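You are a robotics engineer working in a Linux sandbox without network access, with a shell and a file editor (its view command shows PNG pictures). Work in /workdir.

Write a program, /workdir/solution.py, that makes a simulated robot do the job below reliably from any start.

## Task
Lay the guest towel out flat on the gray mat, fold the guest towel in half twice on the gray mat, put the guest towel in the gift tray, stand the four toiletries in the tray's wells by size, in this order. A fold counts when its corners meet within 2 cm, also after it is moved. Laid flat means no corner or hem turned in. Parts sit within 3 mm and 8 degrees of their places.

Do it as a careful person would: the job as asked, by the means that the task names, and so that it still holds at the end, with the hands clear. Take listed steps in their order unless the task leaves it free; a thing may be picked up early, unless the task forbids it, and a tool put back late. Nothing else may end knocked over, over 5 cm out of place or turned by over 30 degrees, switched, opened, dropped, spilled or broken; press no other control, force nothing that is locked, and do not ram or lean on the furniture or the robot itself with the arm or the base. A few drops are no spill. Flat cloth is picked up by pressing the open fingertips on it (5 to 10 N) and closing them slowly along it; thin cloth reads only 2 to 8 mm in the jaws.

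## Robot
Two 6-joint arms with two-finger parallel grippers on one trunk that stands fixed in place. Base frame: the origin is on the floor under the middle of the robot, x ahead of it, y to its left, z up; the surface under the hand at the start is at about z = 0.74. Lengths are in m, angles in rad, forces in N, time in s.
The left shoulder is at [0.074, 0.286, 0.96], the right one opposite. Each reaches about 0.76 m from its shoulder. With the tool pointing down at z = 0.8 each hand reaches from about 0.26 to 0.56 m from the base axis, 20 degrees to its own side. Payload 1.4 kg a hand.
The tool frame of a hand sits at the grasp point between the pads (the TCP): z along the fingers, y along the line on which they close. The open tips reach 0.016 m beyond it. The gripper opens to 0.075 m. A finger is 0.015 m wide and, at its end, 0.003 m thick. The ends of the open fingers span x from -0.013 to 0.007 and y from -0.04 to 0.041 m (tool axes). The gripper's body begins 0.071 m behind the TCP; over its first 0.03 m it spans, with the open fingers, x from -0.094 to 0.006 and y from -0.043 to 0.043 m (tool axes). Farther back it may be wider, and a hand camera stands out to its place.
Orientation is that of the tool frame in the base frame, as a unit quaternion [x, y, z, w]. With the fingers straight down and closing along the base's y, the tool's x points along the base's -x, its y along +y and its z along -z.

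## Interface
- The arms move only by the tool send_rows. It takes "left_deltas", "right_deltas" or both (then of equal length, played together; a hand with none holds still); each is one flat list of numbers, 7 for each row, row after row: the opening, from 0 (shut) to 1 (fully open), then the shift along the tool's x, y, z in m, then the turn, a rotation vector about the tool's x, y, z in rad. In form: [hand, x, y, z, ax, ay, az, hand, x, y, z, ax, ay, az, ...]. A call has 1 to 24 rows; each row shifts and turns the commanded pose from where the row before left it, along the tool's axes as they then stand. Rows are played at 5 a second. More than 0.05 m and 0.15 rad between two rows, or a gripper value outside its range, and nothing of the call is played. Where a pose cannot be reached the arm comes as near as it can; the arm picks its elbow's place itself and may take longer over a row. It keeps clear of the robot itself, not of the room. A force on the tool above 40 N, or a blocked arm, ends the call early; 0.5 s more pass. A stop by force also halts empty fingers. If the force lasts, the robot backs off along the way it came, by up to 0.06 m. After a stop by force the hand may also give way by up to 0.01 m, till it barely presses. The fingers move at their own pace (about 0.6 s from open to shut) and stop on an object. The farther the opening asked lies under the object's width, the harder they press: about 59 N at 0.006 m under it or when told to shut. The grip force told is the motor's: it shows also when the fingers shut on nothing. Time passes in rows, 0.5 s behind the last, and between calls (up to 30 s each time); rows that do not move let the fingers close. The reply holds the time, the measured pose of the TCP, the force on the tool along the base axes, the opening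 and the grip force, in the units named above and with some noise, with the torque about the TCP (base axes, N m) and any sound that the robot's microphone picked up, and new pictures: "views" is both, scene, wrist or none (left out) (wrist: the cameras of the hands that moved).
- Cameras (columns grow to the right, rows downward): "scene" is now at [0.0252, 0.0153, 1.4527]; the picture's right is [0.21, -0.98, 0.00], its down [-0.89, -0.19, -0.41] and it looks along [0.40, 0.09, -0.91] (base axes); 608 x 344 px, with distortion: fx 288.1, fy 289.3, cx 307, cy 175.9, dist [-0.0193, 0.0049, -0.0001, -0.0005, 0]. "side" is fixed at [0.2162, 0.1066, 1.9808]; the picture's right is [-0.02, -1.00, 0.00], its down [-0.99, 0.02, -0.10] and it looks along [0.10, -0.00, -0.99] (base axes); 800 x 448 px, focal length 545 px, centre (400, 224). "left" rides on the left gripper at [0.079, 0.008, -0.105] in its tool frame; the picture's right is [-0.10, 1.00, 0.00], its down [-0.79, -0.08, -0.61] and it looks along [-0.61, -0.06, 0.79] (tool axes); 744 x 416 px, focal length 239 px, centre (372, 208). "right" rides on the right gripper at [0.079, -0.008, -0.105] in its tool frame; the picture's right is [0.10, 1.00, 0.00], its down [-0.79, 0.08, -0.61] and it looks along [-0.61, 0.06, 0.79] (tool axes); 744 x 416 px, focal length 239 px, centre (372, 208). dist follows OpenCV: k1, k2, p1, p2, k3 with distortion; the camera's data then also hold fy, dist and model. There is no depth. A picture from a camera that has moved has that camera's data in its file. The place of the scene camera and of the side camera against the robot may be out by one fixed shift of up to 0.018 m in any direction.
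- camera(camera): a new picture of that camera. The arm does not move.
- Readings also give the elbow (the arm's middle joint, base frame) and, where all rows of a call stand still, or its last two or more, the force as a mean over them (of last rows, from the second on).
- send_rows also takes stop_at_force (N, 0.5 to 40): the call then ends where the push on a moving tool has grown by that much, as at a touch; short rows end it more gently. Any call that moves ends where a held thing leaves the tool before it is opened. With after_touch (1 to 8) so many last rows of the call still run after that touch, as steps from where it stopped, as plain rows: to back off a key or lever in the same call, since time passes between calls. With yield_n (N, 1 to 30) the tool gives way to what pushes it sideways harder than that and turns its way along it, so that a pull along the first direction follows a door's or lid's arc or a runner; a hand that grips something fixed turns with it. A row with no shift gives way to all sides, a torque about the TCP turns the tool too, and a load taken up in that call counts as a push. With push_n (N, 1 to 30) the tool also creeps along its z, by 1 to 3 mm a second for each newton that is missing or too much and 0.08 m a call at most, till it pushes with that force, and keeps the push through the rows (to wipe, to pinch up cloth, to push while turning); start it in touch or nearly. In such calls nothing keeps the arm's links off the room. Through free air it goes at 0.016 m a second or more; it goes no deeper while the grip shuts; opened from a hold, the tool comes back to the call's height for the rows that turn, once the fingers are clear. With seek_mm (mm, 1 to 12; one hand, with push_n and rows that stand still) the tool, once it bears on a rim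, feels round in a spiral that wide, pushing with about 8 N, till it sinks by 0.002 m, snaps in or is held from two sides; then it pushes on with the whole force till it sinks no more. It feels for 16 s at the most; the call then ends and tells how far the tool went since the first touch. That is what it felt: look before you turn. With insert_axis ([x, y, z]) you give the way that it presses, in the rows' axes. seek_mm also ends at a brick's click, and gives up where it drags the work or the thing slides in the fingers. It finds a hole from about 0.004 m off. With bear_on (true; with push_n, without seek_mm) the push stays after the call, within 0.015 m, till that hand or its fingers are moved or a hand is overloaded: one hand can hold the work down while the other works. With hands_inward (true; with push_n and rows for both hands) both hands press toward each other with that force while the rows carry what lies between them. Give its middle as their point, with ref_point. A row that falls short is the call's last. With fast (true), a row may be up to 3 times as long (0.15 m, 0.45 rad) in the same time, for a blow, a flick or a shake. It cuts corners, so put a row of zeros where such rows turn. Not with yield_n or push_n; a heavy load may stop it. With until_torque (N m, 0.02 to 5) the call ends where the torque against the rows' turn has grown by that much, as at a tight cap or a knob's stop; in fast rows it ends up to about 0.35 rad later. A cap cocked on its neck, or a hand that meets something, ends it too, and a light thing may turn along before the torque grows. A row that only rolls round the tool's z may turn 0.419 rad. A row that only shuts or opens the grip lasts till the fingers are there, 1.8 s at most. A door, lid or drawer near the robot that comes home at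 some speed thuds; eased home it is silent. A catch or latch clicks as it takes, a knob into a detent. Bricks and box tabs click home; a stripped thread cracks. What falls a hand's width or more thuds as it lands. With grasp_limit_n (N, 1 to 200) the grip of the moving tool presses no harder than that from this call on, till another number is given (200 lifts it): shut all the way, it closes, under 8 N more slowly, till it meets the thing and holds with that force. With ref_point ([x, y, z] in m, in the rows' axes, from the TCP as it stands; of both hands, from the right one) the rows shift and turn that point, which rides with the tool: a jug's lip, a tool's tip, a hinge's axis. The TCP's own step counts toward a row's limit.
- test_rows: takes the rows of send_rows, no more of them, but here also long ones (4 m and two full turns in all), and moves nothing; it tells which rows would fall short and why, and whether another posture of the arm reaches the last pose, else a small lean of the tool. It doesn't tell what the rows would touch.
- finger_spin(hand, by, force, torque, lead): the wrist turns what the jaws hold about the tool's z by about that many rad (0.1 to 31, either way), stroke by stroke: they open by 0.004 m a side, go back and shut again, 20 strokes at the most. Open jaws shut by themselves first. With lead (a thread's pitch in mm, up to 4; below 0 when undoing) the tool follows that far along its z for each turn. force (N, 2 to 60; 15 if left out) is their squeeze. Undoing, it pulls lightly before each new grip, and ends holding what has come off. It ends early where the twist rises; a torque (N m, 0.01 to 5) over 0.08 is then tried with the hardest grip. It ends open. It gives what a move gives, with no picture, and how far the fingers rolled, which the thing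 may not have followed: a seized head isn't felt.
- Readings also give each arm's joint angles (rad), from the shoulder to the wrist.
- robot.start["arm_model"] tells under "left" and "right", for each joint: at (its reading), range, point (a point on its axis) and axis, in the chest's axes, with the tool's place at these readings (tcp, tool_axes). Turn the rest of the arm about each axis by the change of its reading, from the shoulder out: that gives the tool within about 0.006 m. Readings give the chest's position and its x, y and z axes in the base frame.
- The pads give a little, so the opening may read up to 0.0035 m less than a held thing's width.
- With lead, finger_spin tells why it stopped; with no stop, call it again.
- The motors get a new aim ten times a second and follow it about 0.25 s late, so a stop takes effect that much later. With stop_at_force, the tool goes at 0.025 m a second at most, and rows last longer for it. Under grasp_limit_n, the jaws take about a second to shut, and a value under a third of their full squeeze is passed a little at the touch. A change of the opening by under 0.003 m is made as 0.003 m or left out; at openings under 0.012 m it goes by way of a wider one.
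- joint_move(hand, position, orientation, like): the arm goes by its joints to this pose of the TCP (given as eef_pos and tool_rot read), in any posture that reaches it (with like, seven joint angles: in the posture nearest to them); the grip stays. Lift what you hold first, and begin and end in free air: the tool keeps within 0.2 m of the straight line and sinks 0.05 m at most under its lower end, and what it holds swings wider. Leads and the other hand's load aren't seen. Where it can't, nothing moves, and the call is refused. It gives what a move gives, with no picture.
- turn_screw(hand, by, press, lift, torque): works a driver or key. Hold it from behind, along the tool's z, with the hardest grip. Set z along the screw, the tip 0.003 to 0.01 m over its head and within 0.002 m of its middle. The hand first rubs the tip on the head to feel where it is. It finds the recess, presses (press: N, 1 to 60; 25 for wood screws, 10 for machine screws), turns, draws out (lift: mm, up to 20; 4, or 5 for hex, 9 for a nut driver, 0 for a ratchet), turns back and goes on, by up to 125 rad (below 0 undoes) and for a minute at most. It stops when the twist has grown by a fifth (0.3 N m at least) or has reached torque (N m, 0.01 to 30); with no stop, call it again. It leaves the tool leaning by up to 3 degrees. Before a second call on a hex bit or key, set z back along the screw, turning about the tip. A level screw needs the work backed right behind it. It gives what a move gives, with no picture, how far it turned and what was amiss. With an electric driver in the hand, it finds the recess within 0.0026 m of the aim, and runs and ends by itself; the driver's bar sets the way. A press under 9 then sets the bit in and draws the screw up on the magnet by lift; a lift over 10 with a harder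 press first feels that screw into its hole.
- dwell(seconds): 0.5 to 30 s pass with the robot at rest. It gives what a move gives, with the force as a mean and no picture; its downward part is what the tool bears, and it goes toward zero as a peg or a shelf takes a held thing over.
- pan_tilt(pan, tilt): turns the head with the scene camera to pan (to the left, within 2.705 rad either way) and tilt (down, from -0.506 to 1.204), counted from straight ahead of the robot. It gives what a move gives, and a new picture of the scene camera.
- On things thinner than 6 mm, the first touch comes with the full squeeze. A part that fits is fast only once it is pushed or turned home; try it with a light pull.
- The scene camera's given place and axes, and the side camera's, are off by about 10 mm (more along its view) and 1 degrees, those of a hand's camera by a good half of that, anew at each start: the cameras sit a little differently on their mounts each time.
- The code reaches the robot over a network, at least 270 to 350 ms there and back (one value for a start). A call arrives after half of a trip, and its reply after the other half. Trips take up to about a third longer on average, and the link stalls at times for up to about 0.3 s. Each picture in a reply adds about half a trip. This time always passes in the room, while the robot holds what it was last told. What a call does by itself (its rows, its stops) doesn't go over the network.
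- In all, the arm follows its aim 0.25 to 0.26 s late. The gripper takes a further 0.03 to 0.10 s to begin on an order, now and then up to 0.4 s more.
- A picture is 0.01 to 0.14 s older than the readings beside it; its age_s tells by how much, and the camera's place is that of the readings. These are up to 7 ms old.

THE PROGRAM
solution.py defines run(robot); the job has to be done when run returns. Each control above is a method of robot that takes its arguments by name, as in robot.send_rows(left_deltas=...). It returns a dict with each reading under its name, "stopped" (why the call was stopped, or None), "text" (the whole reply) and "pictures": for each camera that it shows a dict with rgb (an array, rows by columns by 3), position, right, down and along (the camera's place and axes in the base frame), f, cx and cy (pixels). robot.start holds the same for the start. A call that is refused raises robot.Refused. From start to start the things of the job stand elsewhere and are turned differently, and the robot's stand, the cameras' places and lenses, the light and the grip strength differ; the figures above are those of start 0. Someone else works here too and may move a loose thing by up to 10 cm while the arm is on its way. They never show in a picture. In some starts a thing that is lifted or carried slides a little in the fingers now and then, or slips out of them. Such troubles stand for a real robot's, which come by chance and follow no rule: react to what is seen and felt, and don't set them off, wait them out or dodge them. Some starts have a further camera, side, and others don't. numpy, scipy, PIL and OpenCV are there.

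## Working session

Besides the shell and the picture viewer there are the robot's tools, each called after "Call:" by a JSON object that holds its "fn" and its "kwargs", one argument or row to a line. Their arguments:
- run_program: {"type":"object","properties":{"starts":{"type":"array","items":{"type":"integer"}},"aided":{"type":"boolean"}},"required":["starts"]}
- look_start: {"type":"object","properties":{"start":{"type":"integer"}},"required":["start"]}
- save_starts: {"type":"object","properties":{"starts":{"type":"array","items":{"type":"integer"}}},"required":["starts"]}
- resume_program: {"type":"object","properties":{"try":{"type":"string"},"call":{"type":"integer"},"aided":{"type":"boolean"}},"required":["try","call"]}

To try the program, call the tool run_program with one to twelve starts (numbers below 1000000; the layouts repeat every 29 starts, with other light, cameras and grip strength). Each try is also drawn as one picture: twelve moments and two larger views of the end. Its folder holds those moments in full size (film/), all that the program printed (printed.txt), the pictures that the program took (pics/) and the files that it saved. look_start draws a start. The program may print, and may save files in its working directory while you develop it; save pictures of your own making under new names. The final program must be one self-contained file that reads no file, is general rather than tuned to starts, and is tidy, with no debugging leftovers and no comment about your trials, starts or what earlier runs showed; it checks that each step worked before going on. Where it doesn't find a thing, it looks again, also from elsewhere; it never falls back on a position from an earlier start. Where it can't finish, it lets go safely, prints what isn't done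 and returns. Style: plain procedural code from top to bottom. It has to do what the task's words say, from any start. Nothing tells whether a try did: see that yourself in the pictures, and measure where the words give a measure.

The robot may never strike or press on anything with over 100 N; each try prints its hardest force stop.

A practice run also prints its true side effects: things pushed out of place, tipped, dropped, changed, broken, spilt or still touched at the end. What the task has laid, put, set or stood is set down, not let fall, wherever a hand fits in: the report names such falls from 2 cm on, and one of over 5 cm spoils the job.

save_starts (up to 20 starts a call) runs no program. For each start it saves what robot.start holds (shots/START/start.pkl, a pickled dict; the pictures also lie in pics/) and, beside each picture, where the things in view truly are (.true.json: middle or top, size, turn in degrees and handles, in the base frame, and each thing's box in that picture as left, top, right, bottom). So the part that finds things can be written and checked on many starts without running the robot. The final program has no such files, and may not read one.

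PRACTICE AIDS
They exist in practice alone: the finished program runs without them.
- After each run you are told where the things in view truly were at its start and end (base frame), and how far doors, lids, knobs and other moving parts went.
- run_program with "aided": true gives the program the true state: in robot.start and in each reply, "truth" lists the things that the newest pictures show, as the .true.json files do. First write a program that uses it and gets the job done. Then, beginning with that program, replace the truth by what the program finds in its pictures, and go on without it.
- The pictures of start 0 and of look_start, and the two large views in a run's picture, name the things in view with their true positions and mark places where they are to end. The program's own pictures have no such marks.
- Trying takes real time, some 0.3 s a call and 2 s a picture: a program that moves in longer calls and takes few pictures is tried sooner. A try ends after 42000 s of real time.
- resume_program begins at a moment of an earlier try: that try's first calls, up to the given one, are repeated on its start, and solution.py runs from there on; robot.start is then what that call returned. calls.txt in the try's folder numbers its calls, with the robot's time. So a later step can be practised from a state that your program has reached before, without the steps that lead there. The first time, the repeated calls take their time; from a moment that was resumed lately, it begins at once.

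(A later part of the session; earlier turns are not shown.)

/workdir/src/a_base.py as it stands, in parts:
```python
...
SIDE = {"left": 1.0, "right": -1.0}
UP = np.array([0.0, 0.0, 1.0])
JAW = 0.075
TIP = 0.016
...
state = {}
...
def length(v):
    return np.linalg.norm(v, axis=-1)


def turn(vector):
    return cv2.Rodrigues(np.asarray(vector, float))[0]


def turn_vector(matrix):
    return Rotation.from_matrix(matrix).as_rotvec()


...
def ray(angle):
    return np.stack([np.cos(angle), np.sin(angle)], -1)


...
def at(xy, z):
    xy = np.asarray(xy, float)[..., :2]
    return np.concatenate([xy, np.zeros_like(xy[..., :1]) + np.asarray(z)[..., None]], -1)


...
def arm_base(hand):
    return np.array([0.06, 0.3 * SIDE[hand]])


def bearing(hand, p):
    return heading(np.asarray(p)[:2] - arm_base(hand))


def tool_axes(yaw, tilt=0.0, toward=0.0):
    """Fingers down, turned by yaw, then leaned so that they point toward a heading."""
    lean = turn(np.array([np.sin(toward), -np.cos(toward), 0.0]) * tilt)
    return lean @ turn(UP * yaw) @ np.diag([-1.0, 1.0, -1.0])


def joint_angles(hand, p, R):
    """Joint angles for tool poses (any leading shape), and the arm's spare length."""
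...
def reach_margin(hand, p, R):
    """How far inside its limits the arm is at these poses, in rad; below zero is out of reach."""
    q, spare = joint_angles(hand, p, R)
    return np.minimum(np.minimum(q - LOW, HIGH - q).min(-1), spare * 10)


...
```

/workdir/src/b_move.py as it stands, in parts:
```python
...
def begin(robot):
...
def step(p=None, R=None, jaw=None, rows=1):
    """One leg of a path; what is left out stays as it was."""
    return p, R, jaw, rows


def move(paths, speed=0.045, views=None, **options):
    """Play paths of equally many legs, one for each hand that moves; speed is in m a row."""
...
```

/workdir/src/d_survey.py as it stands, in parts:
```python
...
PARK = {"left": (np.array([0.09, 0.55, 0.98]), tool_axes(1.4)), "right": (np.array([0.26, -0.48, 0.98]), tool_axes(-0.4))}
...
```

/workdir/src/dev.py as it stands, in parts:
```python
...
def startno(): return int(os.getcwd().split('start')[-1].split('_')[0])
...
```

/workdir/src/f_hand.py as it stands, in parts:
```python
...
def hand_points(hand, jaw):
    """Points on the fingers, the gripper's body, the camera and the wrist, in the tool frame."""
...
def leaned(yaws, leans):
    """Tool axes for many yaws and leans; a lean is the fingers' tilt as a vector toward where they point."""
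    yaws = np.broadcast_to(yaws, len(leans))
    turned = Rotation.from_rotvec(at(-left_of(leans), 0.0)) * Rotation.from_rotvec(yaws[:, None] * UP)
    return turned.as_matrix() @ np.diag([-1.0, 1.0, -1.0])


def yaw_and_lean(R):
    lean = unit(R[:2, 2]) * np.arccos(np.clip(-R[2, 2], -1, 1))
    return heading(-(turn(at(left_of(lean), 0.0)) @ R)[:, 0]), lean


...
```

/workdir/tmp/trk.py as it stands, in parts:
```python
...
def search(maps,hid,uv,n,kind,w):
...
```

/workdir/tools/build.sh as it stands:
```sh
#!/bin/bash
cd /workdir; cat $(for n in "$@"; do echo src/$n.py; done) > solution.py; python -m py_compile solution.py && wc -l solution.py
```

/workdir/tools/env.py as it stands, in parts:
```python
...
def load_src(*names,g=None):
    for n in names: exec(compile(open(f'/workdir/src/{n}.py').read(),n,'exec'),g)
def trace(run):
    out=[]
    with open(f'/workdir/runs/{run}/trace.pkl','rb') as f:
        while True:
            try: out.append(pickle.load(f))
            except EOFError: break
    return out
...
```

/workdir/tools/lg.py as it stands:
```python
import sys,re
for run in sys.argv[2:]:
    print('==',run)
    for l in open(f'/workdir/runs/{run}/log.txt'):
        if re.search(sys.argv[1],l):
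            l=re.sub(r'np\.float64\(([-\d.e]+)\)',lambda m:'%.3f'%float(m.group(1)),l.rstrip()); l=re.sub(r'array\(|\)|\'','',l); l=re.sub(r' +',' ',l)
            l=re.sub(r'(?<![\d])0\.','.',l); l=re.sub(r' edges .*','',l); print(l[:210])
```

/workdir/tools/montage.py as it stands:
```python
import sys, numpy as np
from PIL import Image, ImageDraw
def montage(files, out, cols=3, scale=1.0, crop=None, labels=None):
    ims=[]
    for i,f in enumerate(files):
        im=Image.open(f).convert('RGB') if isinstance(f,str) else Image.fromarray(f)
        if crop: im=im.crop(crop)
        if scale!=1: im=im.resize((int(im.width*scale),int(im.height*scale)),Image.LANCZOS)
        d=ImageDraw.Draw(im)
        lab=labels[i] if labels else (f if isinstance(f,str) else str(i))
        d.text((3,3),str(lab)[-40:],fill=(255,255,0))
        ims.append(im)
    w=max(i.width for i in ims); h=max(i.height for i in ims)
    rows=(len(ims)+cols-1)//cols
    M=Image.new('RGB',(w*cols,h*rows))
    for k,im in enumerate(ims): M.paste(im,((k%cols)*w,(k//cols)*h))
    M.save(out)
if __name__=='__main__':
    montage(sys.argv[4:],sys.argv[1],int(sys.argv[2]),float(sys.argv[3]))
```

View /workdir/tmp/m.png

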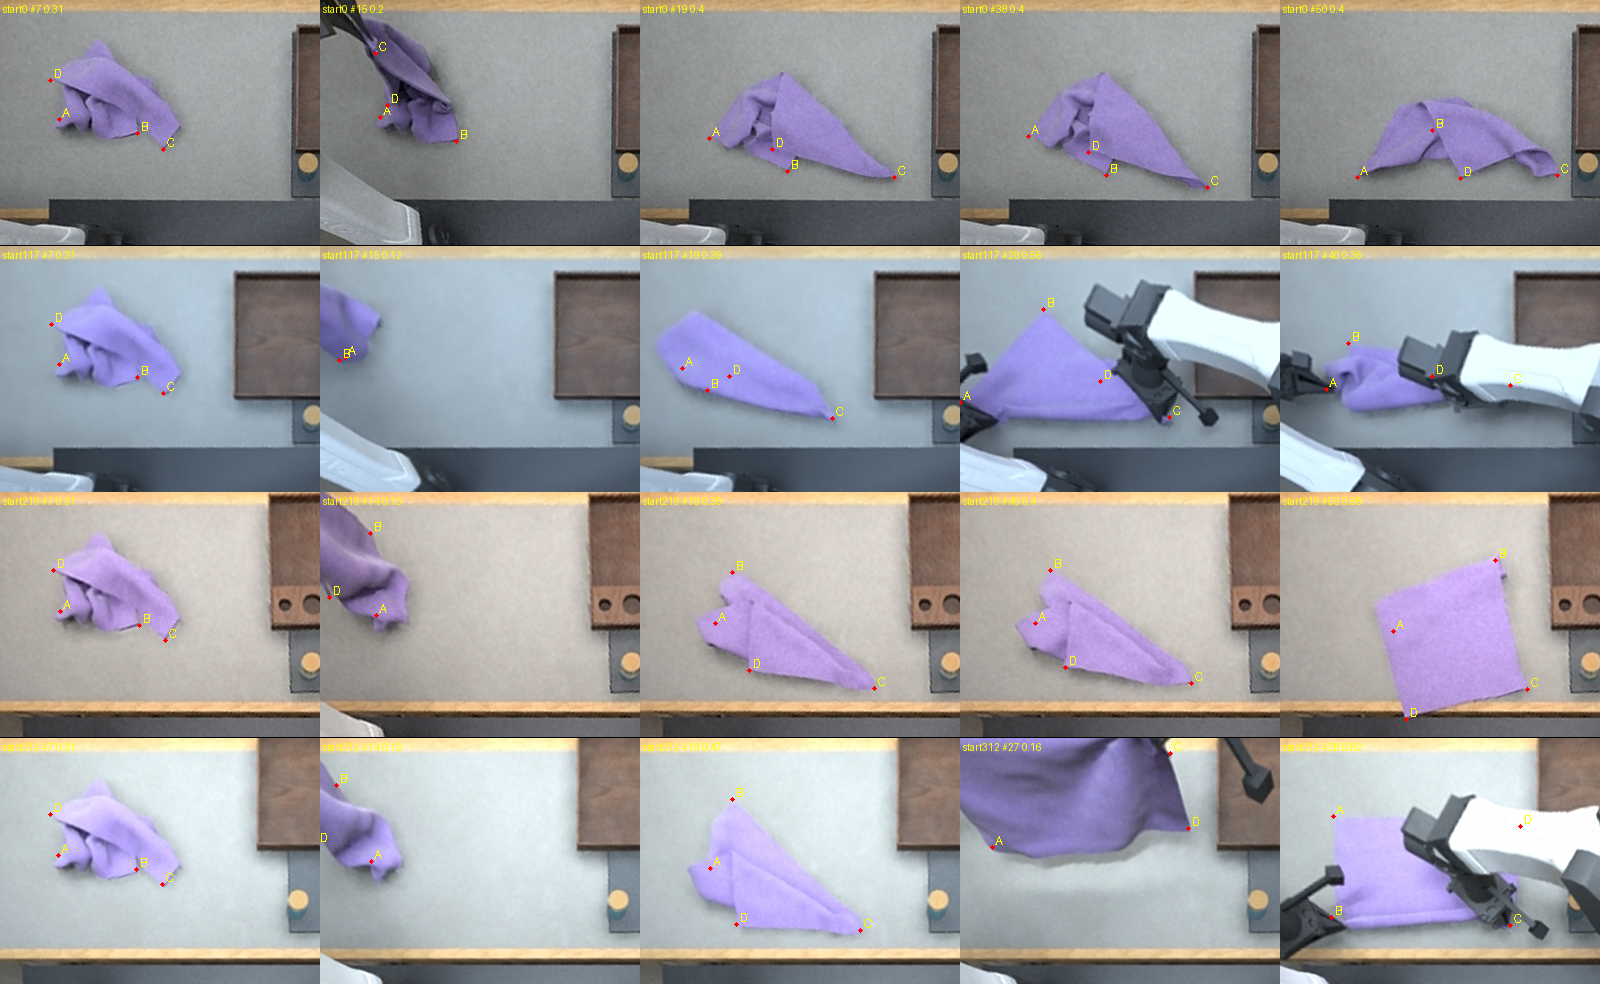

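```bash
cd /workdir; python - <<'E'
import sys; sys.path.insert(0,'tools')
from env import *
def show(run,ns):
    for e in trace(run):
        if e['n'] in ns:
            r=e['reply']; print(run,e['n'],r['time_s'],{k:(len(v)//7 if 'deltas' in k else v) for k,v in e['kw'].items()},'|',r['stopped'],'|',r['text'][:260].replace('\n',' ') if 'short' in r['text'] else '')
show('006_start117',[36,40,44]); show('006_start312',[32,33,34,35,36,37,38])
for e in trace('006_start312')[36:37]: print(e['reply']['text'])
E
python tools/lg.py 'survey|down|met|servo|held' 006_start0 | cut -c1-170; python tools/lg.py 'down|met|held|second' 006_start219; grep -A3 survey runs/006_start{0,117,219,312}/log.txt | grep -o "'head.*\|\[.*survey True[^{]*" | head; python tools/lg.py '#(2[0-9]) ' 006_start0 | cut -c1-200
```

```text
006_start117 36 97.7 {'push_n': 6.0, 'left_deltas': 7, 'right_deltas': 7} | None | 
006_start117 40 108.6 {'left_deltas': 22, 'right_deltas': 22, 'views': 'both'} | stopped in row 16 (left hand): the force on the tool passed its limit at 60 N (the readings are from after the stop); the commanded pose is now the measured one | time_s: 108.6 left_eef_pos: [0.3008, 0.5115, 0.7609] left_tool_rot: [0.733, -0.667, 0.116, 0.07] left_ft_force: [-3.1, -0.1, 11.3] left_torque: [0.12, -0.11, -0.03] left_grip_width: 0.003 left_finger_force: 59.8 left_joint angles: [-0.923, 0.745, 0.0, 1.813, 0
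006_start117 44 115.4 {'left_deltas': 11, 'right_deltas': 11, 'fast': True, 'views': 'wrist'} | stopped in row 2 (right hand): the arm was blocked (arm near the robot's body); the commanded pose is now the measured one | time_s: 115.4 left_eef_pos: [0.2975, 0.5403, 0.8808] left_tool_rot: [0.739, -0.661, 0.101, 0.079] left_ft_force: [4.4, 6.8, -1.2] left_torque: [-0.02, -0.01, 0.08] left_grip_width: 0.0748 left_finger_force: 0.0 left_joint angles: [-0.963, 0.592, 0.0, 1.524, 1.
006_start312 32 87.5 {'left_deltas': 11, 'right_deltas': 11, 'fast': True, 'views': 'wrist'} | None | time_s: 87.5 left_eef_pos: [0.2391, 0.4378, 0.8146] left_tool_rot: [-0.68, 0.732, -0.036, 0.024] left_ft_force: [0.6, 0.5, 0.5] left_torque: [-0.05, 0.01, -0.07] left_grip_width: 0.0748 left_finger_force: 0.0 left_joint angles: [-0.833, 0.147, 0.0, 2.391, 0.56
006_start312 33 89.3 {'left_deltas': 3, 'right_deltas': 3} | None | time_s: 89.3 left_eef_pos: [0.2488, 0.4516, 0.7989] left_tool_rot: [-0.683, 0.728, -0.035, 0.052] left_ft_force: [-0.9, -1.2, 2.2] left_torque: [-0.03, 0.03, 0.01] left_grip_width: 0.0618 left_finger_force: 0.1 left_joint angles: [-0.843, 0.202, 0.0, 2.402, 0.
006_start312 34 90.9 {'left_deltas': 1, 'right_deltas': 1} | None | time_s: 90.9 left_eef_pos: [0.2475, 0.4583, 0.7803] left_tool_rot: [-0.686, 0.725, -0.036, 0.052] left_ft_force: [-1.0, -3.1, 3.5] left_torque: [0.0, 0.12, 0.08] left_grip_width: 0.0348 left_finger_force: 0.1 left_joint angles: [-0.866, 0.278, 0.0, 2.409, 0.36
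006_start312 35 91.9 {'left_deltas': 1, 'right_deltas': 1} | None | 
006_start312 36 94.0 {'push_n': 6.0, 'left_deltas': 7, 'right_deltas': 7} | None | 
006_start312 37 97.5 {'push_n': 6.0, 'left_deltas': 6, 'right_deltas': 6} | None | 
006_start312 38 98.7 {'left_deltas': 2, 'right_deltas': 2, 'views': 'wrist'} | None | 
time_s: 94.0
left_eef_pos: [0.2463, 0.4617, 0.7621]
left_tool_rot: [-0.683, 0.728, -0.036, 0.052]
left_ft_force: [-0.1, -0.3, 3.9]
left_mean force: [-0.23, -0.97, 3.36]
left_torque: [-0.02, 0.08, 0.08]
left_grip_width: 0.0348
left_finger_force: 0.0
left_joint angles: [-0.876, 0.351, 0.0, 2.416, 0.279, 1.487, 0.634]
left_elbow: [0.1309, 0.3849, 1.208]
right_eef_pos: [0.208, 0.1067, 0.7914]
right_tool_rot: [-0.655, 0.756, 0.01, 0.014]
right_ft_force: [0.6, 0.0, 2.7]
right_mean force: [0.59, 0.48, 2.12]
right_torque: [-0.04, 0.1, -0.03]
right_grip_width: 0.035
right_finger_force: 0.1
right_joint angles: [1.239, 0.923, 0.0, 1.236, 0.949, 1.567, -0.188]
right_elbow: [0.1349, -0.0821, 1.1189]
left joints allow a turn about the tool's z of: [0.524, -1.396]
right joints allow a turn about the tool's z of: [2.269, 0.0]
chest position: [0.0, -0.0002, 0.9601]
chest axes: [[1.0, 0.0, 0.0], [0.0, 1.0, 0.0], [0.0, 0.0, 1.0]]
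head pan, tilt: [0.298, 1.101]
== 006_start0
[14] survey True [ .3737 .1875 -.0071] [ .4016 -.1118 4.7062] {name: gift tray, centre: [.401, -.11, .762], size: [.254, .24, .024], yaw: -90.0, tilt: 0, foot_top_z: [.75
[21] servo left [.2997 .2755] {at: [.2977, .2775], out: [-.9942, -.1073], angle: 1.502, index: np.int64(0}
[27] down {left: [.0025, .0008, .0036]}
[34] met left [.0022 .0005 .0037] [ . -.]
[36] held {left: .0055}
[52] servo left [.2537 .3095] {at: [.2517, .3075], out: [-.9418, -.3363], angle: 1.707, index: np.int64(199}
[52] servo right [.2417 .0975] {at: [.2387, .0975], out: [-.3547, -.935 ], angle: .999, index: np.int64(12}
[57] down {left: [.0003, .0009, .0068], right: [-.0001, .0002, -.0002]}
[64] met left [-.0009 -.006 .0068] [-.1 -.05]
[64] met right [ .0001 .0007 -. ] [-. .01]
[66] held {left: .0, right: .0043}
[76] servo left [.314 .469] {at: [.322, .467], out: [-.2008, .9796], angle: 1.599, index: np.int64(130}
[76] servo right [.232 .1 ] {at: [.235, .108], out: [-.4026, -.9154], angle: .696, index: np.int64(1}
[82] down {left: [ . , -.0003, .0043], right: [-.0003, .0004, .0014]}
[89] met left [ .0013 -.0018 .0033] [ .08 -.01]
[89] met right [-.0065 -.0003 .0003] [ .05 -.01]
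[91] held {left: .0, right: .0062}
[101] servo left [.319 .47 ] {at: [.325, .468], out: [-.1645, .9864], angle: 1.563, index: np.int64(131}
[101] servo right [.216 .111] {at: [.219, .114], out: [-.4122, -.9111], angle: .721, index: np.int64(132}
[108] down {left: [-.0019, -.0015, .0038], right: [-.0001, -.003 , .0025]}
[120] met left [-.0018 -.003 .003 ] [ .08 -.02]
[120] met right [-.0045 -.0037 .0007] [.06 . ]
[122] held {left: .0048, right: .0046}
[125] held {left: .0048, right: .0046} .3459097988209801
== 006_start219
[29] down {left: [ .0027, -.0008, .0021]}
[32] met left [ .0017 -.0011 .0026] [ . -.]
[33] held {left: .0034}
[52] second corner 1
[62] down {left: [.0012, .0003, .0016]}
[66] down {right: [-. , .0006, .0018]}
[69] met left [. .0003 .0024] [-. -.]
[69] met right [ .0042 -.002 .0018] [ .02 -.01]
 #26 t=71.3 real=410 send_rows {left_deltas: 2, right_deltas: 2, views: wrist} l [.4611, .3695, .7753] F[.0, -.8, -.5] w.0 g44.2 r [.2632, .0975, .777] F[.8, .8, -1.1] w.0043 g47.6 stopped in row 2 (left hand: 
[71] held {left: .0, right: .0043}
[87] down {left: [ .0024, -.0005, .0062]}
[102] down {right: [-.0002, -.0001, .0041]}
[105] met left [ .0108 -.0005 .0063] [ .12 -.01]
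[105] met right [ .0007 -.0012 .003 ] [ .09 -.01]
[107] held {left: .0027, right: .0}
[122] down {left: [ .0006, -.0016, .0055]}
[132] down {right: [.0013, .0002, .0018]}
[135] met left [ .0078 -.0014 .0068] [ .11 -.01]
[135] met right [.0065 .0015 .0028] [.11 . ]
[137] held {left: .0024, right: .0035}
[141] held {left: .0024, right: .0032} .2411716154632101
[14] survey True [ 0.3737  0.1875 -0.0071] [ 0.4016 -0.1118  4.7062] 
[14] survey True [0.3681 0.1877 0.0004] [0.3987 0.0106 4.709 ] 
[14] survey True [ 0.4221  0.1407 -0.0034] [ 0.4904 -0.0994  3.168 ] 
[14] survey True [0.4164 0.1352 0.0015] [ 0.5273 -0.0887  4.7122] 
== 006_start0
 #20 t=51.6 real=269 send_rows {left_deltas: 11, right_deltas: 11, fast: True, views: wrist} l [.2511, .3149, .8128] F[.0, .2, 3.1] w.075 g.0 r [.2386, .099, .8189] F[.6, 1.3, 2.8] w.075 g.0 [024_left
 #21 t=53.6 real=275 send_rows {left_deltas: 3, right_deltas: 3} l [.2705, .3183, .7727] F[-.2, -1.0, 4.1] w.0405 g.0 r [.2421, .1202, .7779] F[-2.2, -5.4, 2.7] w.0405 g.0 []
 #22 t=54.7 real=283 send_rows {left_deltas: 1, right_deltas: 1} l [.2689, .3171, .7669] F[.4, .4, 3.9] w.0405 g.2 r [.2427, .1204, .7712] F[-.7, -5.1, 2.6] w.0405 g.1 []
 #23 t=56.9 real=307 send_rows {push_n: 6.0, left_deltas: 7, right_deltas: 7} l [.2691, .3175, .7615] F[.4, .5, 10.8] w.0403 g.0 r [.2429, .1212, .7578] F[-3.6, -6.5, 10.3] w.0405 g.0 []
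 #24 t=64.2 real=372 send_rows {push_n: 6.0, left_deltas: 6, right_deltas: 6} l [.2679, .3112, .7611] F[2.5, -.3, 8.8] w.0 g17.3 r [.2431, .1216, .758] F[2.2, 5.2, 9.0] w.0043 g37.8 []
 #25 t=65.5 real=387 send_rows {left_deltas: 2, right_deltas: 2, views: wrist} l [.2724, .3148, .7804] F[-.6, -.5, -3.2] w.0 g16.9 r [.2437, .1235, .7734] F[-.5, .4, -3.2] w.0043 g38.2 [031_left.png, 
 #26 t=67.2 real=400 send_rows {left_deltas: 1, right_deltas: 1} l [.2699, .3154, .781] F[2.4, -.8, -3.8] w.04 g.0 r [.2437, .1216, .7746] F[1.0, .7, -2.6] w.0405 g.0 []
 #27 t=68.7 real=408 send_rows {left_deltas: 3, right_deltas: 3, views: wrist} l [.2722, .3162, .8298] F[.4, -1.4, -3.7] w.04 g.1 r [.2437, .1229, .8229] F[1.0, .5, -3.5] w.0405 g.2 [033_left.png, 033
 #28 t=72.1 real=419 send_rows {left_deltas: 11, right_deltas: 11, fast: True, views: scene} l [.0793, .5531, .9726] F[-.7, -5.1, -2.8] w.0746 g.1 r [.2651, -.4793, .9705] F[-4.9, 4.4, -3.7] w.075 g.0
 #29 t=75.5 real=429 send_rows {left_deltas: 11, right_deltas: 11, fast: True, views: wrist} l [.3101, .4381, .8081] F[-.9, -.3, 3.0] w.0746 g.1 r [.232, .1015, .8132] F[-1.7, .7, 2.5] w.075 g.0 [035_
```

```bash
cd /workdir; python - <<'E'
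import sys,re; sys.path.insert(0,'tools')
from env import *
for run in ['006_start0','006_start117','006_start219','006_start312']:
  for e in trace(run)[1:]:
    r=e['reply']
    extra=[l for l in r['text'].split('\n') if not re.match(r'(time_s|left_|right_|left joints|right joints|chest|head|picture|\s*$)',l) and 'pics/' not in l]
    if extra: print(run,e['n'],{k:(len(v)//7 if 'deltas' in k else v) for k,v in e['kw'].items()},[x[:330] for x in extra],[r[h+'_eef_pos'] for h in('left','right')])
print(list(r.keys()))
E
python tools/montage.py tmp/m.png 3 0.6 runs/006_start0/pics/{024_left,031_left,035_left}.png $(ls runs/006_start219/pics/*_left.png | sed -n 9,11p) runs/006_start312/film/{10,11}*.png runs/006_start117/film/09*.png
```

```text
006_start0 40 {'left_deltas': 3, 'right_deltas': 3} ["right hand out of reach, approached as far as the arm can: row 1 (row 1: the arm would meet the robot's body; short by 0.016 m and 0.017 rad)"] [[0.3212, 0.444, 0.7967], [0.2265, 0.1092, 0.813]]
006_start117 32 {'left_deltas': 11, 'right_deltas': 11, 'fast': True, 'views': 'wrist'} ["right hand out of reach, approached as far as the arm can: row 10 (row 10: the arm would meet the robot's body; short by 0.01 m and 0.0 rad)"] [[0.2908, 0.5858, 0.815], [0.2192, 0.1851, 0.8321]]
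006_start117 33 {'left_deltas': 3, 'right_deltas': 3} ["right hand out of reach, approached as far as the arm can: row 1 (row 1: the arm would meet the robot's body; short by 0.019 m and 0.017 rad)"] [[0.2959, 0.5984, 0.7981], [0.2214, 0.1883, 0.8306]]
006_start117 39 {'left_deltas': 13, 'right_deltas': 13, 'views': 'both'} ["right hand out of reach, approached as far as the arm can: row 4 (row 4: the arm can't take that pose from this posture; short by 0.016 m and 0.017 rad)"] [[0.2821, 0.552, 0.8891], [0.2607, 0.2241, 0.8883]]
006_start117 40 {'left_deltas': 22, 'right_deltas': 22, 'views': 'both'} ["right hand out of reach, approached as far as the arm can: row 16 (row 16: the arm would meet the robot's body; short by 0.026 m and 0.07 rad)", 'stops so far: 1, the hardest at 60 N', 'stopped in row 16 (left hand): the force on the tool passed its limit at 60 N (the readings are from after the stop); the commanded pose is now the measured one'] [[0.3008, 0.5115, 0.7609], [0.293, 0.178, 0.7717]]
006_start117 41 {'left_deltas': 1, 'right_deltas': 1} ['stops so far: 1, the hardest at 60 N'] [[0.2962, 0.5079, 0.7608], [0.2995, 0.1804, 0.7769]]
006_start117 42 {'left_deltas': 3, 'right_deltas': 3, 'views': 'wrist'} ['stops so far: 1, the hardest at 60 N'] [[0.2988, 0.5251, 0.8008], [0.2838, 0.189, 0.814]]
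006_start117 43 {'left_deltas': 11, 'right_deltas': 11, 'fast': True, 'views': 'scene'} ["right hand out of reach, approached as far as the arm can: row 1 (row 1: the arm can't take that pose from this posture; short by 0.013 m and 0.0 rad)", 'stops so far: 1, the hardest at 60 N'] [[0.2993, 0.5496, 0.8778], [0.2692, 0.2067, 0.8895]]
006_start117 44 {'left_deltas': 11, 'right_deltas': 11, 'fast': True, 'views': 'wrist'} ["right hand out of reach, approached as far as the arm can: row 2 (row 2: the arm would meet the robot's body; short by 0.01 m and 0.035 rad)", 'stops so far: 2, the hardest at 60 N', "stopped in row 2 (right hand): the arm was blocked (arm near the robot's body); the commanded pose is now the measured one"] [[0.2975, 0.5403, 0.8808], [0.2516, 0.1847, 0.8767]]
006_start117 45 {'left_deltas': 3, 'right_deltas': 3} ['stops so far: 2, the hardest at 60 N'] [[0.3003, 0.4725, 0.7934], [0.3049, 0.1574, 0.7935]]
006_start117 46 {'left_deltas': 1, 'right_deltas': 1} ['stops so far: 2, the hardest at 60 N'] [[0.3096, 0.4843, 0.7779], [0.3048, 0.1577, 0.79]]
006_start117 47 {'left_deltas': 1, 'right_deltas': 1} ['stops so far: 2, the hardest at 60 N'] [[0.309, 0.4963, 0.7654], [0.3039, 0.1569, 0.784]]
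006_start117 48 {'push_n': 6.0, 'left_deltas': 7, 'right_deltas': 7} ['stops so far: 2, the hardest at 60 N'] [[0.3093, 0.4957, 0.7629], [0.3021, 0.1602, 0.7933]]
006_start117 49 {'push_n': 6.0, 'left_deltas': 6, 'right_deltas': 6} ['stops so far: 2, the hardest at 60 N'] [[0.3114, 0.4946, 0.7629], [0.3048, 0.1871, 0.7757]]
006_start117 50 {'left_deltas': 2, 'right_deltas': 2, 'views': 'wrist'} ['stops so far: 2, the hardest at 60 N'] [[0.3134, 0.5073, 0.7783], [0.3057, 0.1955, 0.8034]]
006_start117 51 {'left_deltas': 1, 'right_deltas': 1} ['stops so far: 2, the hardest at 60 N'] [[0.3116, 0.5071, 0.7789], [0.3041, 0.1916, 0.8012]]
006_start117 52 {'left_deltas': 3, 'right_deltas': 3, 'views': 'wrist'} ["right hand out of reach, approached as far as the arm can: row 3 (row 3: the arm can't take that pose from this posture; short by 0.017 m and 0.0 rad)", 'stops so far: 2, the hardest at 60 N'] [[0.3173, 0.5219, 0.8268], [0.3018, 0.1951, 0.8329]]
006_start117 53 {'left_deltas': 11, 'right_deltas': 11, 'fast': True, 'views': 'scene'} ["right hand out of reach, approached as far as the arm can: row 1 (row 1: the arm can't take that pose from this posture; short by 0.042 m and 0.035 rad)", 'stops so far: 2, the hardest at 60 N'] [[0.3233, 0.5404, 0.8757], [0.2994, 0.1948, 0.8397]]
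006_start219 26 {'left_deltas': 2, 'right_deltas': 2, 'views': 'wrist'} ['stopped in row 2 (left hand): the held thing left the tool; the commanded pose is now the measured one'] [[0.4611, 0.3695, 0.7753], [0.2632, 0.0975, 0.777]]
006_start219 46 {'push_n': 6.0, 'right_deltas': 7} ["right hand out of reach, approached as far as the arm can: row 6 (row 6: the arm would meet the robot's body; short by 0.0 m and 0.0 rad)", 'the right forearm leant on something, up to 7 N'] [[0.2938, 0.3245, 0.7609], [0.269, 0.1045, 0.7614]]
006_start219 47 {'push_n': 6.0, 'right_deltas': 6} ["right hand out of reach, approached as far as the arm can: row 6 (row 6: the arm would meet the robot's body; short by 0.0 m and 0.0 rad)", 'the right forearm leant on something, up to 7 N'] [[0.2938, 0.3242, 0.761], [0.2739, 0.1059, 0.7623]]
006_start219 48 {'left_deltas': 2, 'right_deltas': 2, 'views': 'wrist'} ['the right forearm leant on something, up to 4 N'] [[0.2906, 0.3297, 0.7821], [0.2725, 0.1074, 0.7783]]
006_start312 32 {'left_deltas': 11, 'right_deltas': 11, 'fast': True, 'views': 'wrist'} ["right hand out of reach, approached as far as the arm can: row 10 (row 10: the arm would meet the robot's body; short by 0.03 m and 0.017 rad)"] [[0.2391, 0.4378, 0.8146], [0.2105, 0.0984, 0.8423]]
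006_start312 33 {'left_deltas': 3, 'right_deltas': 3} ["right hand out of reach, approached as far as the arm can: row 1 (row 1: the arm would meet the robot's body; short by 0.016 m and 0.035 rad)"] [[0.2488, 0.4516, 0.7989], [0.2111, 0.0979, 0.8417]]
006_start312 34 {'left_deltas': 1, 'right_deltas': 1} ["right hand out of reach, approached as far as the arm can: row 1 (row 1: the arm would meet the robot's body; short by 0.005 m and 0.017 rad)"] [[0.2475, 0.4583, 0.7803], [0.2096, 0.099, 0.8254]]
['stopped', 'text', 'time_s', 'left_eef_pos', 'left_tool_rot', 'left_ft_force', 'left_torque', 'left_grip_width', 'left_finger_force', 'left_joint angles', 'left_elbow', 'right_eef_pos', 'right_tool_rot', 'right_ft_force', 'right_torque', 'right_grip_width', 'right_finger_force', 'right_joint angles', 'right_elbow', "left joints allow a turn about the tool's z of", "right joints allow a turn about the tool's z of", 'chest position', 'chest axes', 'head pan, tilt', 'truth', 'pictures']
```

View /workdir/tmp/m.png

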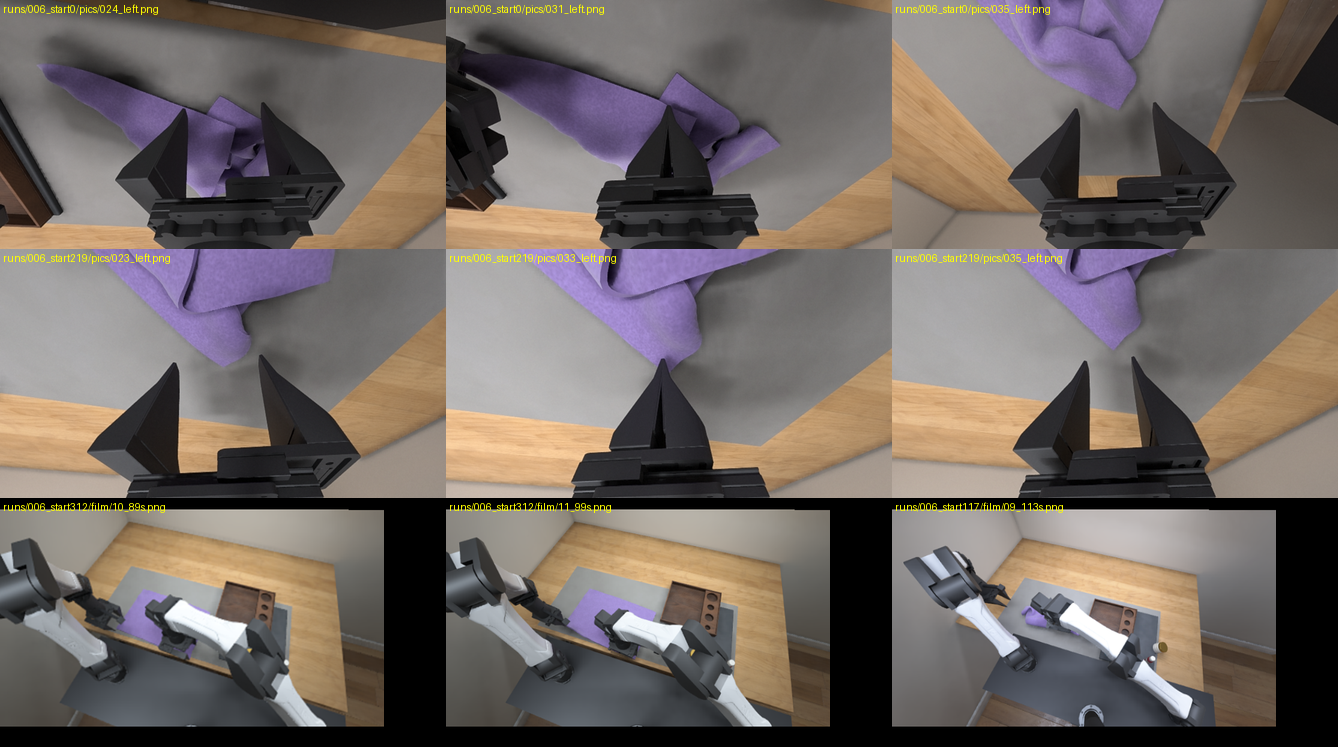

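```bash
cd /workdir
cat > src/xp.py <<'E'
def run(robot):
    n=startno(); begin(robot); rng=np.random.default_rng(n); out=[]
    hand='right' if n%3 else 'left'; s=SIDE[hand]; other='left' if hand=='right' else 'right'
    move({other:[step(*PARK[other])]},speed=0.09)
    move({hand:[step([0.36,0.1*s,0.97],tool_axes(-0.5*s,0.1,-0.5*s))]},speed=0.09)
    p0,R0=state['sent'][hand]
    while len(out)<450:
        tip=np.array([rng.uniform(0.15,0.34),rng.uniform(-0.33,0.5)*s,rng.uniform(0.745,0.8) if rng.random()<0.5 else rng.uniform(0.8,1.1)])
        yaw=bearing(hand,tip)+rng.uniform(-1.9,1.9); lean=rng.normal(0,0.15,2)*(rng.random()<0.6)
        leans=lean+np.outer(np.arange(0,1.4,0.05),ray(bearing(hand,tip))); A=leaned(yaw,leans)
        ok=np.nonzero(reach_margin(hand,tip-A[...,2]*TIP,A)>0.1)[0]
        if not len(ok): continue
        R=A[ok[0]]; p=tip-R[:,2]*TIP; b=arm_base(hand); d=p[:2]-b
        a=min(0.14/length(d),0.7)*(1 if d[1]<0 else -1) if abs(d[1])>0.12 else None
        # approach from in front: swing about the arm's base, or come in along x
        poses=[(at(b+(turn(UP*a*t)@at(d,0.0))[:2],p[2]),turn(UP*a*t)@R) if a else (p+[0.14*t,0,0],R) for t in np.linspace(1,0,15)]
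        if min(reach_margin(hand,*q) for q in poses)<0.03: continue
        jaw=rng.choice([0,0.5,1.0]); rows=[]; q0,Q0=p0,R0
        mid=(at((p0+poses[0][0])/2,max(p[2],0.95)),R0@turn(turn_vector(R0.T@poses[0][1])/2))
        for q,Q in [mid]+poses:
            rows+=[jaw,*Q0.T@(q-q0),*turn_vector(Q0.T@Q)]; q0,Q0=q,Q
        try: t=robot.test_rows(**{hand+'_deltas':[float(v) for v in rows]})['text']
        except robot.Refused as e: t='REFUSED '+str(e)
        out.append((hand,poses,jaw,t))
    pickle.dump(out,open('probe.pkl','wb'))
E
tools/build.sh a_base b_move c_see d_survey e_tray f_hand dev xp
```

```text
872 solution.py
```

Call:
{"fn": "run_program", "kwargs": {
  "starts": [0,29]
}}

```text
start 0: the program ran to its end; ended at 148 s after 452 calls; force stops 0; side effects: none; picture: runs/007_start0/film.png
truly, at the start (base frame, m): guest towel middle [0.393, 0.382, 0.761], its own corners [[0.353, 0.488, 0.743], [0.325, 0.331, 0.743], [0.294, 0.279, 0.743], [0.407, 0.476, 0.787]], 31% lying open; gray mat top [0.371, 0.19, 0.74], turned -90.0 degrees; gift tray top [0.401, -0.074, 0.755], turned -90.0 degrees; gift tray middle [0.401, -0.11, 0.762], turned -90.0 degrees; hand cream pot middle [0.233, -0.092, 0.774], turned -90.0 degrees; rose oil vial middle [0.233, -0.218, 0.785], turned -90.0 degrees; bath salts tube middle [0.244, -0.005, 0.779], turned 74.0 degrees; balm stick middle [0.233, -0.16, 0.783], turned -90.0 degrees; black prep board middle [0.361, -0.11, 0.745], turned -90.0 degrees
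truly, at the end (base frame, m): guest towel middle [0.393, 0.382, 0.761], its own corners [[0.353, 0.488, 0.743], [0.325, 0.331, 0.743], [0.294, 0.279, 0.743], [0.407, 0.476, 0.787]], 31% lying open; gray mat top [0.371, 0.19, 0.74], turned -90.0 degrees; gift tray top [0.401, -0.074, 0.755], turned -90.0 degrees; gift tray middle [0.401, -0.11, 0.762], turned -90.0 degrees; hand cream pot middle [0.233, -0.092, 0.774], turned -90.0 degrees; rose oil vial middle [0.233, -0.218, 0.785], turned -90.0 degrees; bath salts tube middle [0.244, -0.005, 0.779], turned 74.0 degrees; balm stick middle [0.233, -0.16, 0.783], turned -90.0 degrees; black prep board middle [0.361, -0.11, 0.745], turned -90.0 degrees

start 29: the program ran to its end; ended at 175 s after 452 calls; force stops 0; side effects: none; picture: runs/007_start29/film.png
truly, at the start (base frame, m): guest towel middle [0.393, 0.382, 0.761], its own corners [[0.353, 0.488, 0.743], [0.325, 0.332, 0.743], [0.294, 0.279, 0.743], [0.407, 0.476, 0.787]], 31% lying open; gray mat top [0.371, 0.19, 0.74], turned -90.0 degrees; gift tray top [0.401, -0.074, 0.755], turned -90.0 degrees; gift tray middle [0.401, -0.11, 0.762], turned -90.0 degrees; hand cream pot middle [0.233, -0.092, 0.774], turned -90.0 degrees; rose oil vial middle [0.233, -0.218, 0.785], turned -90.0 degrees; bath salts tube middle [0.244, -0.005, 0.779], turned 74.0 degrees; balm stick middle [0.233, -0.16, 0.783], turned -90.0 degrees; black prep board middle [0.361, -0.11, 0.745], turned -90.0 degrees
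truly, at the end (base frame, m): guest towel middle [0.393, 0.382, 0.761], its own corners [[0.353, 0.488, 0.743], [0.325, 0.332, 0.743], [0.294, 0.279, 0.743], [0.407, 0.476, 0.787]], 31% lying open; gray mat top [0.371, 0.19, 0.74], turned -90.0 degrees; gift tray top [0.401, -0.074, 0.755], turned -90.0 degrees; gift tray middle [0.401, -0.11, 0.762], turned -90.0 degrees; hand cream pot middle [0.233, -0.092, 0.774], turned -90.0 degrees; rose oil vial middle [0.233, -0.218, 0.785], turned -90.0 degrees; bath salts tube middle [0.244, -0.005, 0.779], turned 74.0 degrees; balm stick middle [0.233, -0.16, 0.783], turned -90.0 degrees; black prep board middle [0.361, -0.11, 0.745], turned -90.0 degrees
```

```bash
cd /workdir; python - <<'E'
import pickle,glob,re,collections
D=sum([pickle.load(open(f,'rb')) for f in glob.glob('runs/007_*/probe.pkl')],[])
print(len(D))
c=collections.Counter(re.sub(r'[\d.]+','N',d[3])[:130] for d in D)
for k,v in c.most_common(8): print(v,k)
for d in [d for d in D if 'body' in d[3]][:2]: print(d[3][:700])
E
```

```text
900
639 every row is in reach
20 right hand would fall short: row N (row N: joint N at its end (N is at the shoulder); short by N m and N rad; another posture of t
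18 right hand would fall short: row N (row N: the arm would meet the robot's body; short by N m and N rad; no clear posture reaches t
17 left hand would fall short: row N, N (row N: the arm would meet the robot's body; short by N m and N rad; no clear posture reaches
15 left hand would fall short: row N, N, N (row N: the arm would meet the robot's body; short by N m and N rad; no clear posture reac
15 right hand would fall short: row N, N (row N: the arm would meet the robot's body; short by N m and N rad; no clear posture reache
14 left hand would fall short: row N (row N: the arm would meet the robot's body; short by N m and N rad; no clear posture reaches th
13 right hand would fall short: row N, N, N (row N: the arm would meet the robot's body; short by N m and N rad; no clear posture rea
left hand would fall short: row 14, 15, 16 (row 14: the arm would meet the robot's body; short by 0.007 m and 0.017 rad; no clear posture reaches the last pose from here; it does with the tool turned by [-0.297, 0.436, 0.0] rad about the base axes)
left hand would fall short: row 15, 16 (row 15: the arm would meet the robot's body; short by 0.008 m and 0.0 rad; no clear posture reaches the last pose from here; it does with the tool turned by [-0.401, 0.332, 0.017] rad about the base axes)
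```

```bash
cd /workdir
cat > tmp/plate.py <<'E'
import sys,re,collections; sys.path.insert(0,'tools')
from env import *
load_src('a_base','b_move','c_see','d_survey','e_tray','f_hand',g=globals())
D=sum([pickle.load(open(f,'rb')) for f in glob.glob('runs/007_*/probe.pkl')],[])
S=[];why=collections.Counter()
for hand,poses,jaw,t in D:
    m=re.search(r'\(row (\d+): ([^;]*);',t)
    if not m: S.append((hand,*poses[-1],jaw*JAW,0)); continue
    k=int(m.group(1))-2; w=re.sub(r'\(.*','',m.group(2)); why[w,k<1]+=1
    if k<1: continue
    if 'body' in w: S.append((hand,*poses[k],jaw*JAW,1)); S.append((hand,*poses[k-1],jaw*JAW,0))
    elif why[w,False]<5: print(hand,w,poses[k][0].round(3),joint_angles(hand,*poses[k])[0].round(2),round(float(reach_margin(hand,*poses[k])),2))
print(why)
y=np.array([s[4] for s in S])
from scipy.optimize import minimize
P=np.array([s[1]+hand_points(s[0],s[3])@s[2].T for s in S])
n=P.shape[1]; groups={'finger':slice(0,120),'body':slice(120,170),'cam':slice(170,196),'r1':slice(196,204),'r2':slice(204,212),'r3':slice(212,220)}
def gaps(x):
    d=np.stack([P[...,0]-x[0],P[...,2]-x[1],x[2]-P[...,2],np.abs(P[...,1])-x[3]],-1)
    g=length(np.maximum(d,0))+np.minimum(d.max(-1),0)
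    return np.stack([g[:,s].min(1) for s in groups.values()],1)-np.array([0,*x[4:]])
def loss(x):
    g=gaps(x).min(1); z=(2*y-1)*g/0.003; return np.logaddexp(0,z).clip(0,6).sum()+((x[4:]/0.02)**2).sum()
best=min((minimize(loss,[0.16,zt,zb,0.47,0,0,0,0,0],method='Powell') for zt in(0.9,0.95) for zb in(0.75,0.87)),key=lambda r:r.fun)
x=best.x; print(n,x,best.fun); G=gaps(x); g=G.min(1)
print('hit gaps',np.percentile(g[y==1],[50,90,97,100]),'free gaps',np.percentile(g[y==0],[0,3,10]))
for i in np.nonzero((y==1)&(g>0.006))[0][:14]:
    s=S[i]; print(s[0],s[1].round(3),np.round(yaw_and_lean(s[2])[0],2),yaw_and_lean(s[2])[1].round(2),round(g[i],3),list(groups)[G[i].argmin()],joint_angles(*s[:3])[0].round(2))
print(collections.Counter(list(groups)[k] for k in G[y==1].argmin(1)))
E
python tmp/plate.py
```

```text
left the arm would meet the other arm [ 0.228 -0.309  1.062] [ 1.39  0.76  0.8   0.68  1.64 -1.49] 0.2
right the arm would meet the other arm [0.198 0.303 1.081] [ 1.46  0.72  0.8   0.78  1.73 -1.77] 0.2
right the arm would meet the other arm [0.153 0.283 1.07 ] [1.44 0.68 0.79 0.75 1.68 0.1 ] 0.19
Counter({("the arm would meet the robot's body", False): 208, ('joint 4 at its end ', True): 48, ('the arm would meet the other arm', False): 3, ("the arm would meet the robot's body", True): 2})
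220 [ 0.1598  0.8702  0.8325  0.4464  0.011  -0.0183  0.      0.     -0.    ] 259.15748373319263
hit gaps [-0.0033  0.0049  0.0235  0.0682] free gaps [-0.0089 -0.0015  0.0022]
left [0.214 0.303 0.856] 0.09 [-0.04 -0.06] 0.041 finger [-0.08 -0.11  2.46  0.84  1.52  0.  ]
left [0.224 0.12  0.843] -1.81 [ 0.2  -0.09] 0.013 body [ 1.05 -0.01  2.42  0.54  1.7  -0.77]
left [0.186 0.202 0.901] -0.69 [-0.02 -0.26] 0.031 finger [ 0.46 -0.34  2.42  0.96  1.33 -0.21]
left [0.208 0.217 0.905] -0.6 [0.34 0.17] 0.026 finger [ 0.82 -0.32  2.41  0.94  1.94  0.19]
left [ 0.298 -0.275  0.796] 0.36 [ 0.47 -0.32] 0.009 cam [1.19 1.17 0.83 0.66 1.88 1.48]
left [0.153 0.246 0.942] 0.93 [-0.08 -0.02] 0.068 finger [ 0.11 -0.52  2.37  1.37  1.54  1.04]
left [0.18  0.382 0.809] 0.01 [-0.1  0.3] 0.009 body [-0.19 -0.01  2.65  0.55  1.88 -0.17]
left [ 0.211 -0.201  0.833] -3.02 [ 0.01 -0.05] 0.007 finger [ 1.36  1.09  0.76  1.24  1.58 -1.66]
right [ 0.163 -0.245  0.924] 0.62 [0. 0.] 0.049 finger [ 0.52 -0.43  2.38  1.19  1.57 -0.09]
right [ 0.213 -0.351  0.84 ] -0.17 [0. 0.] 0.04 body [-0.29 -0.09  2.5   0.73  1.57 -0.12]
right [ 0.222 -0.264  0.807] 0.11 [0.25 0.05] 0.009 cam [ 0.19 -0.24  2.77  0.36  1.57  0.08]
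right [ 0.202 -0.03   0.85 ] 1.35 [ 0.11 -0.11] 0.007 finger [ 1.18  0.46  1.82  0.93  1.71 -0.16]
right [ 0.203 -0.236  0.844] 1.63 [-0.09 -0.1 ] 0.011 finger [ 0.68 -0.07  2.49  0.85  1.6  -0.95]
right [ 0.181 -0.316  0.889] 1.2 [0. 0.] 0.014 finger [ 0.18 -0.5   2.56  1.08  1.57 -1.02]
Counter({'body': 156, 'finger': 39, 'cam': 13})
```

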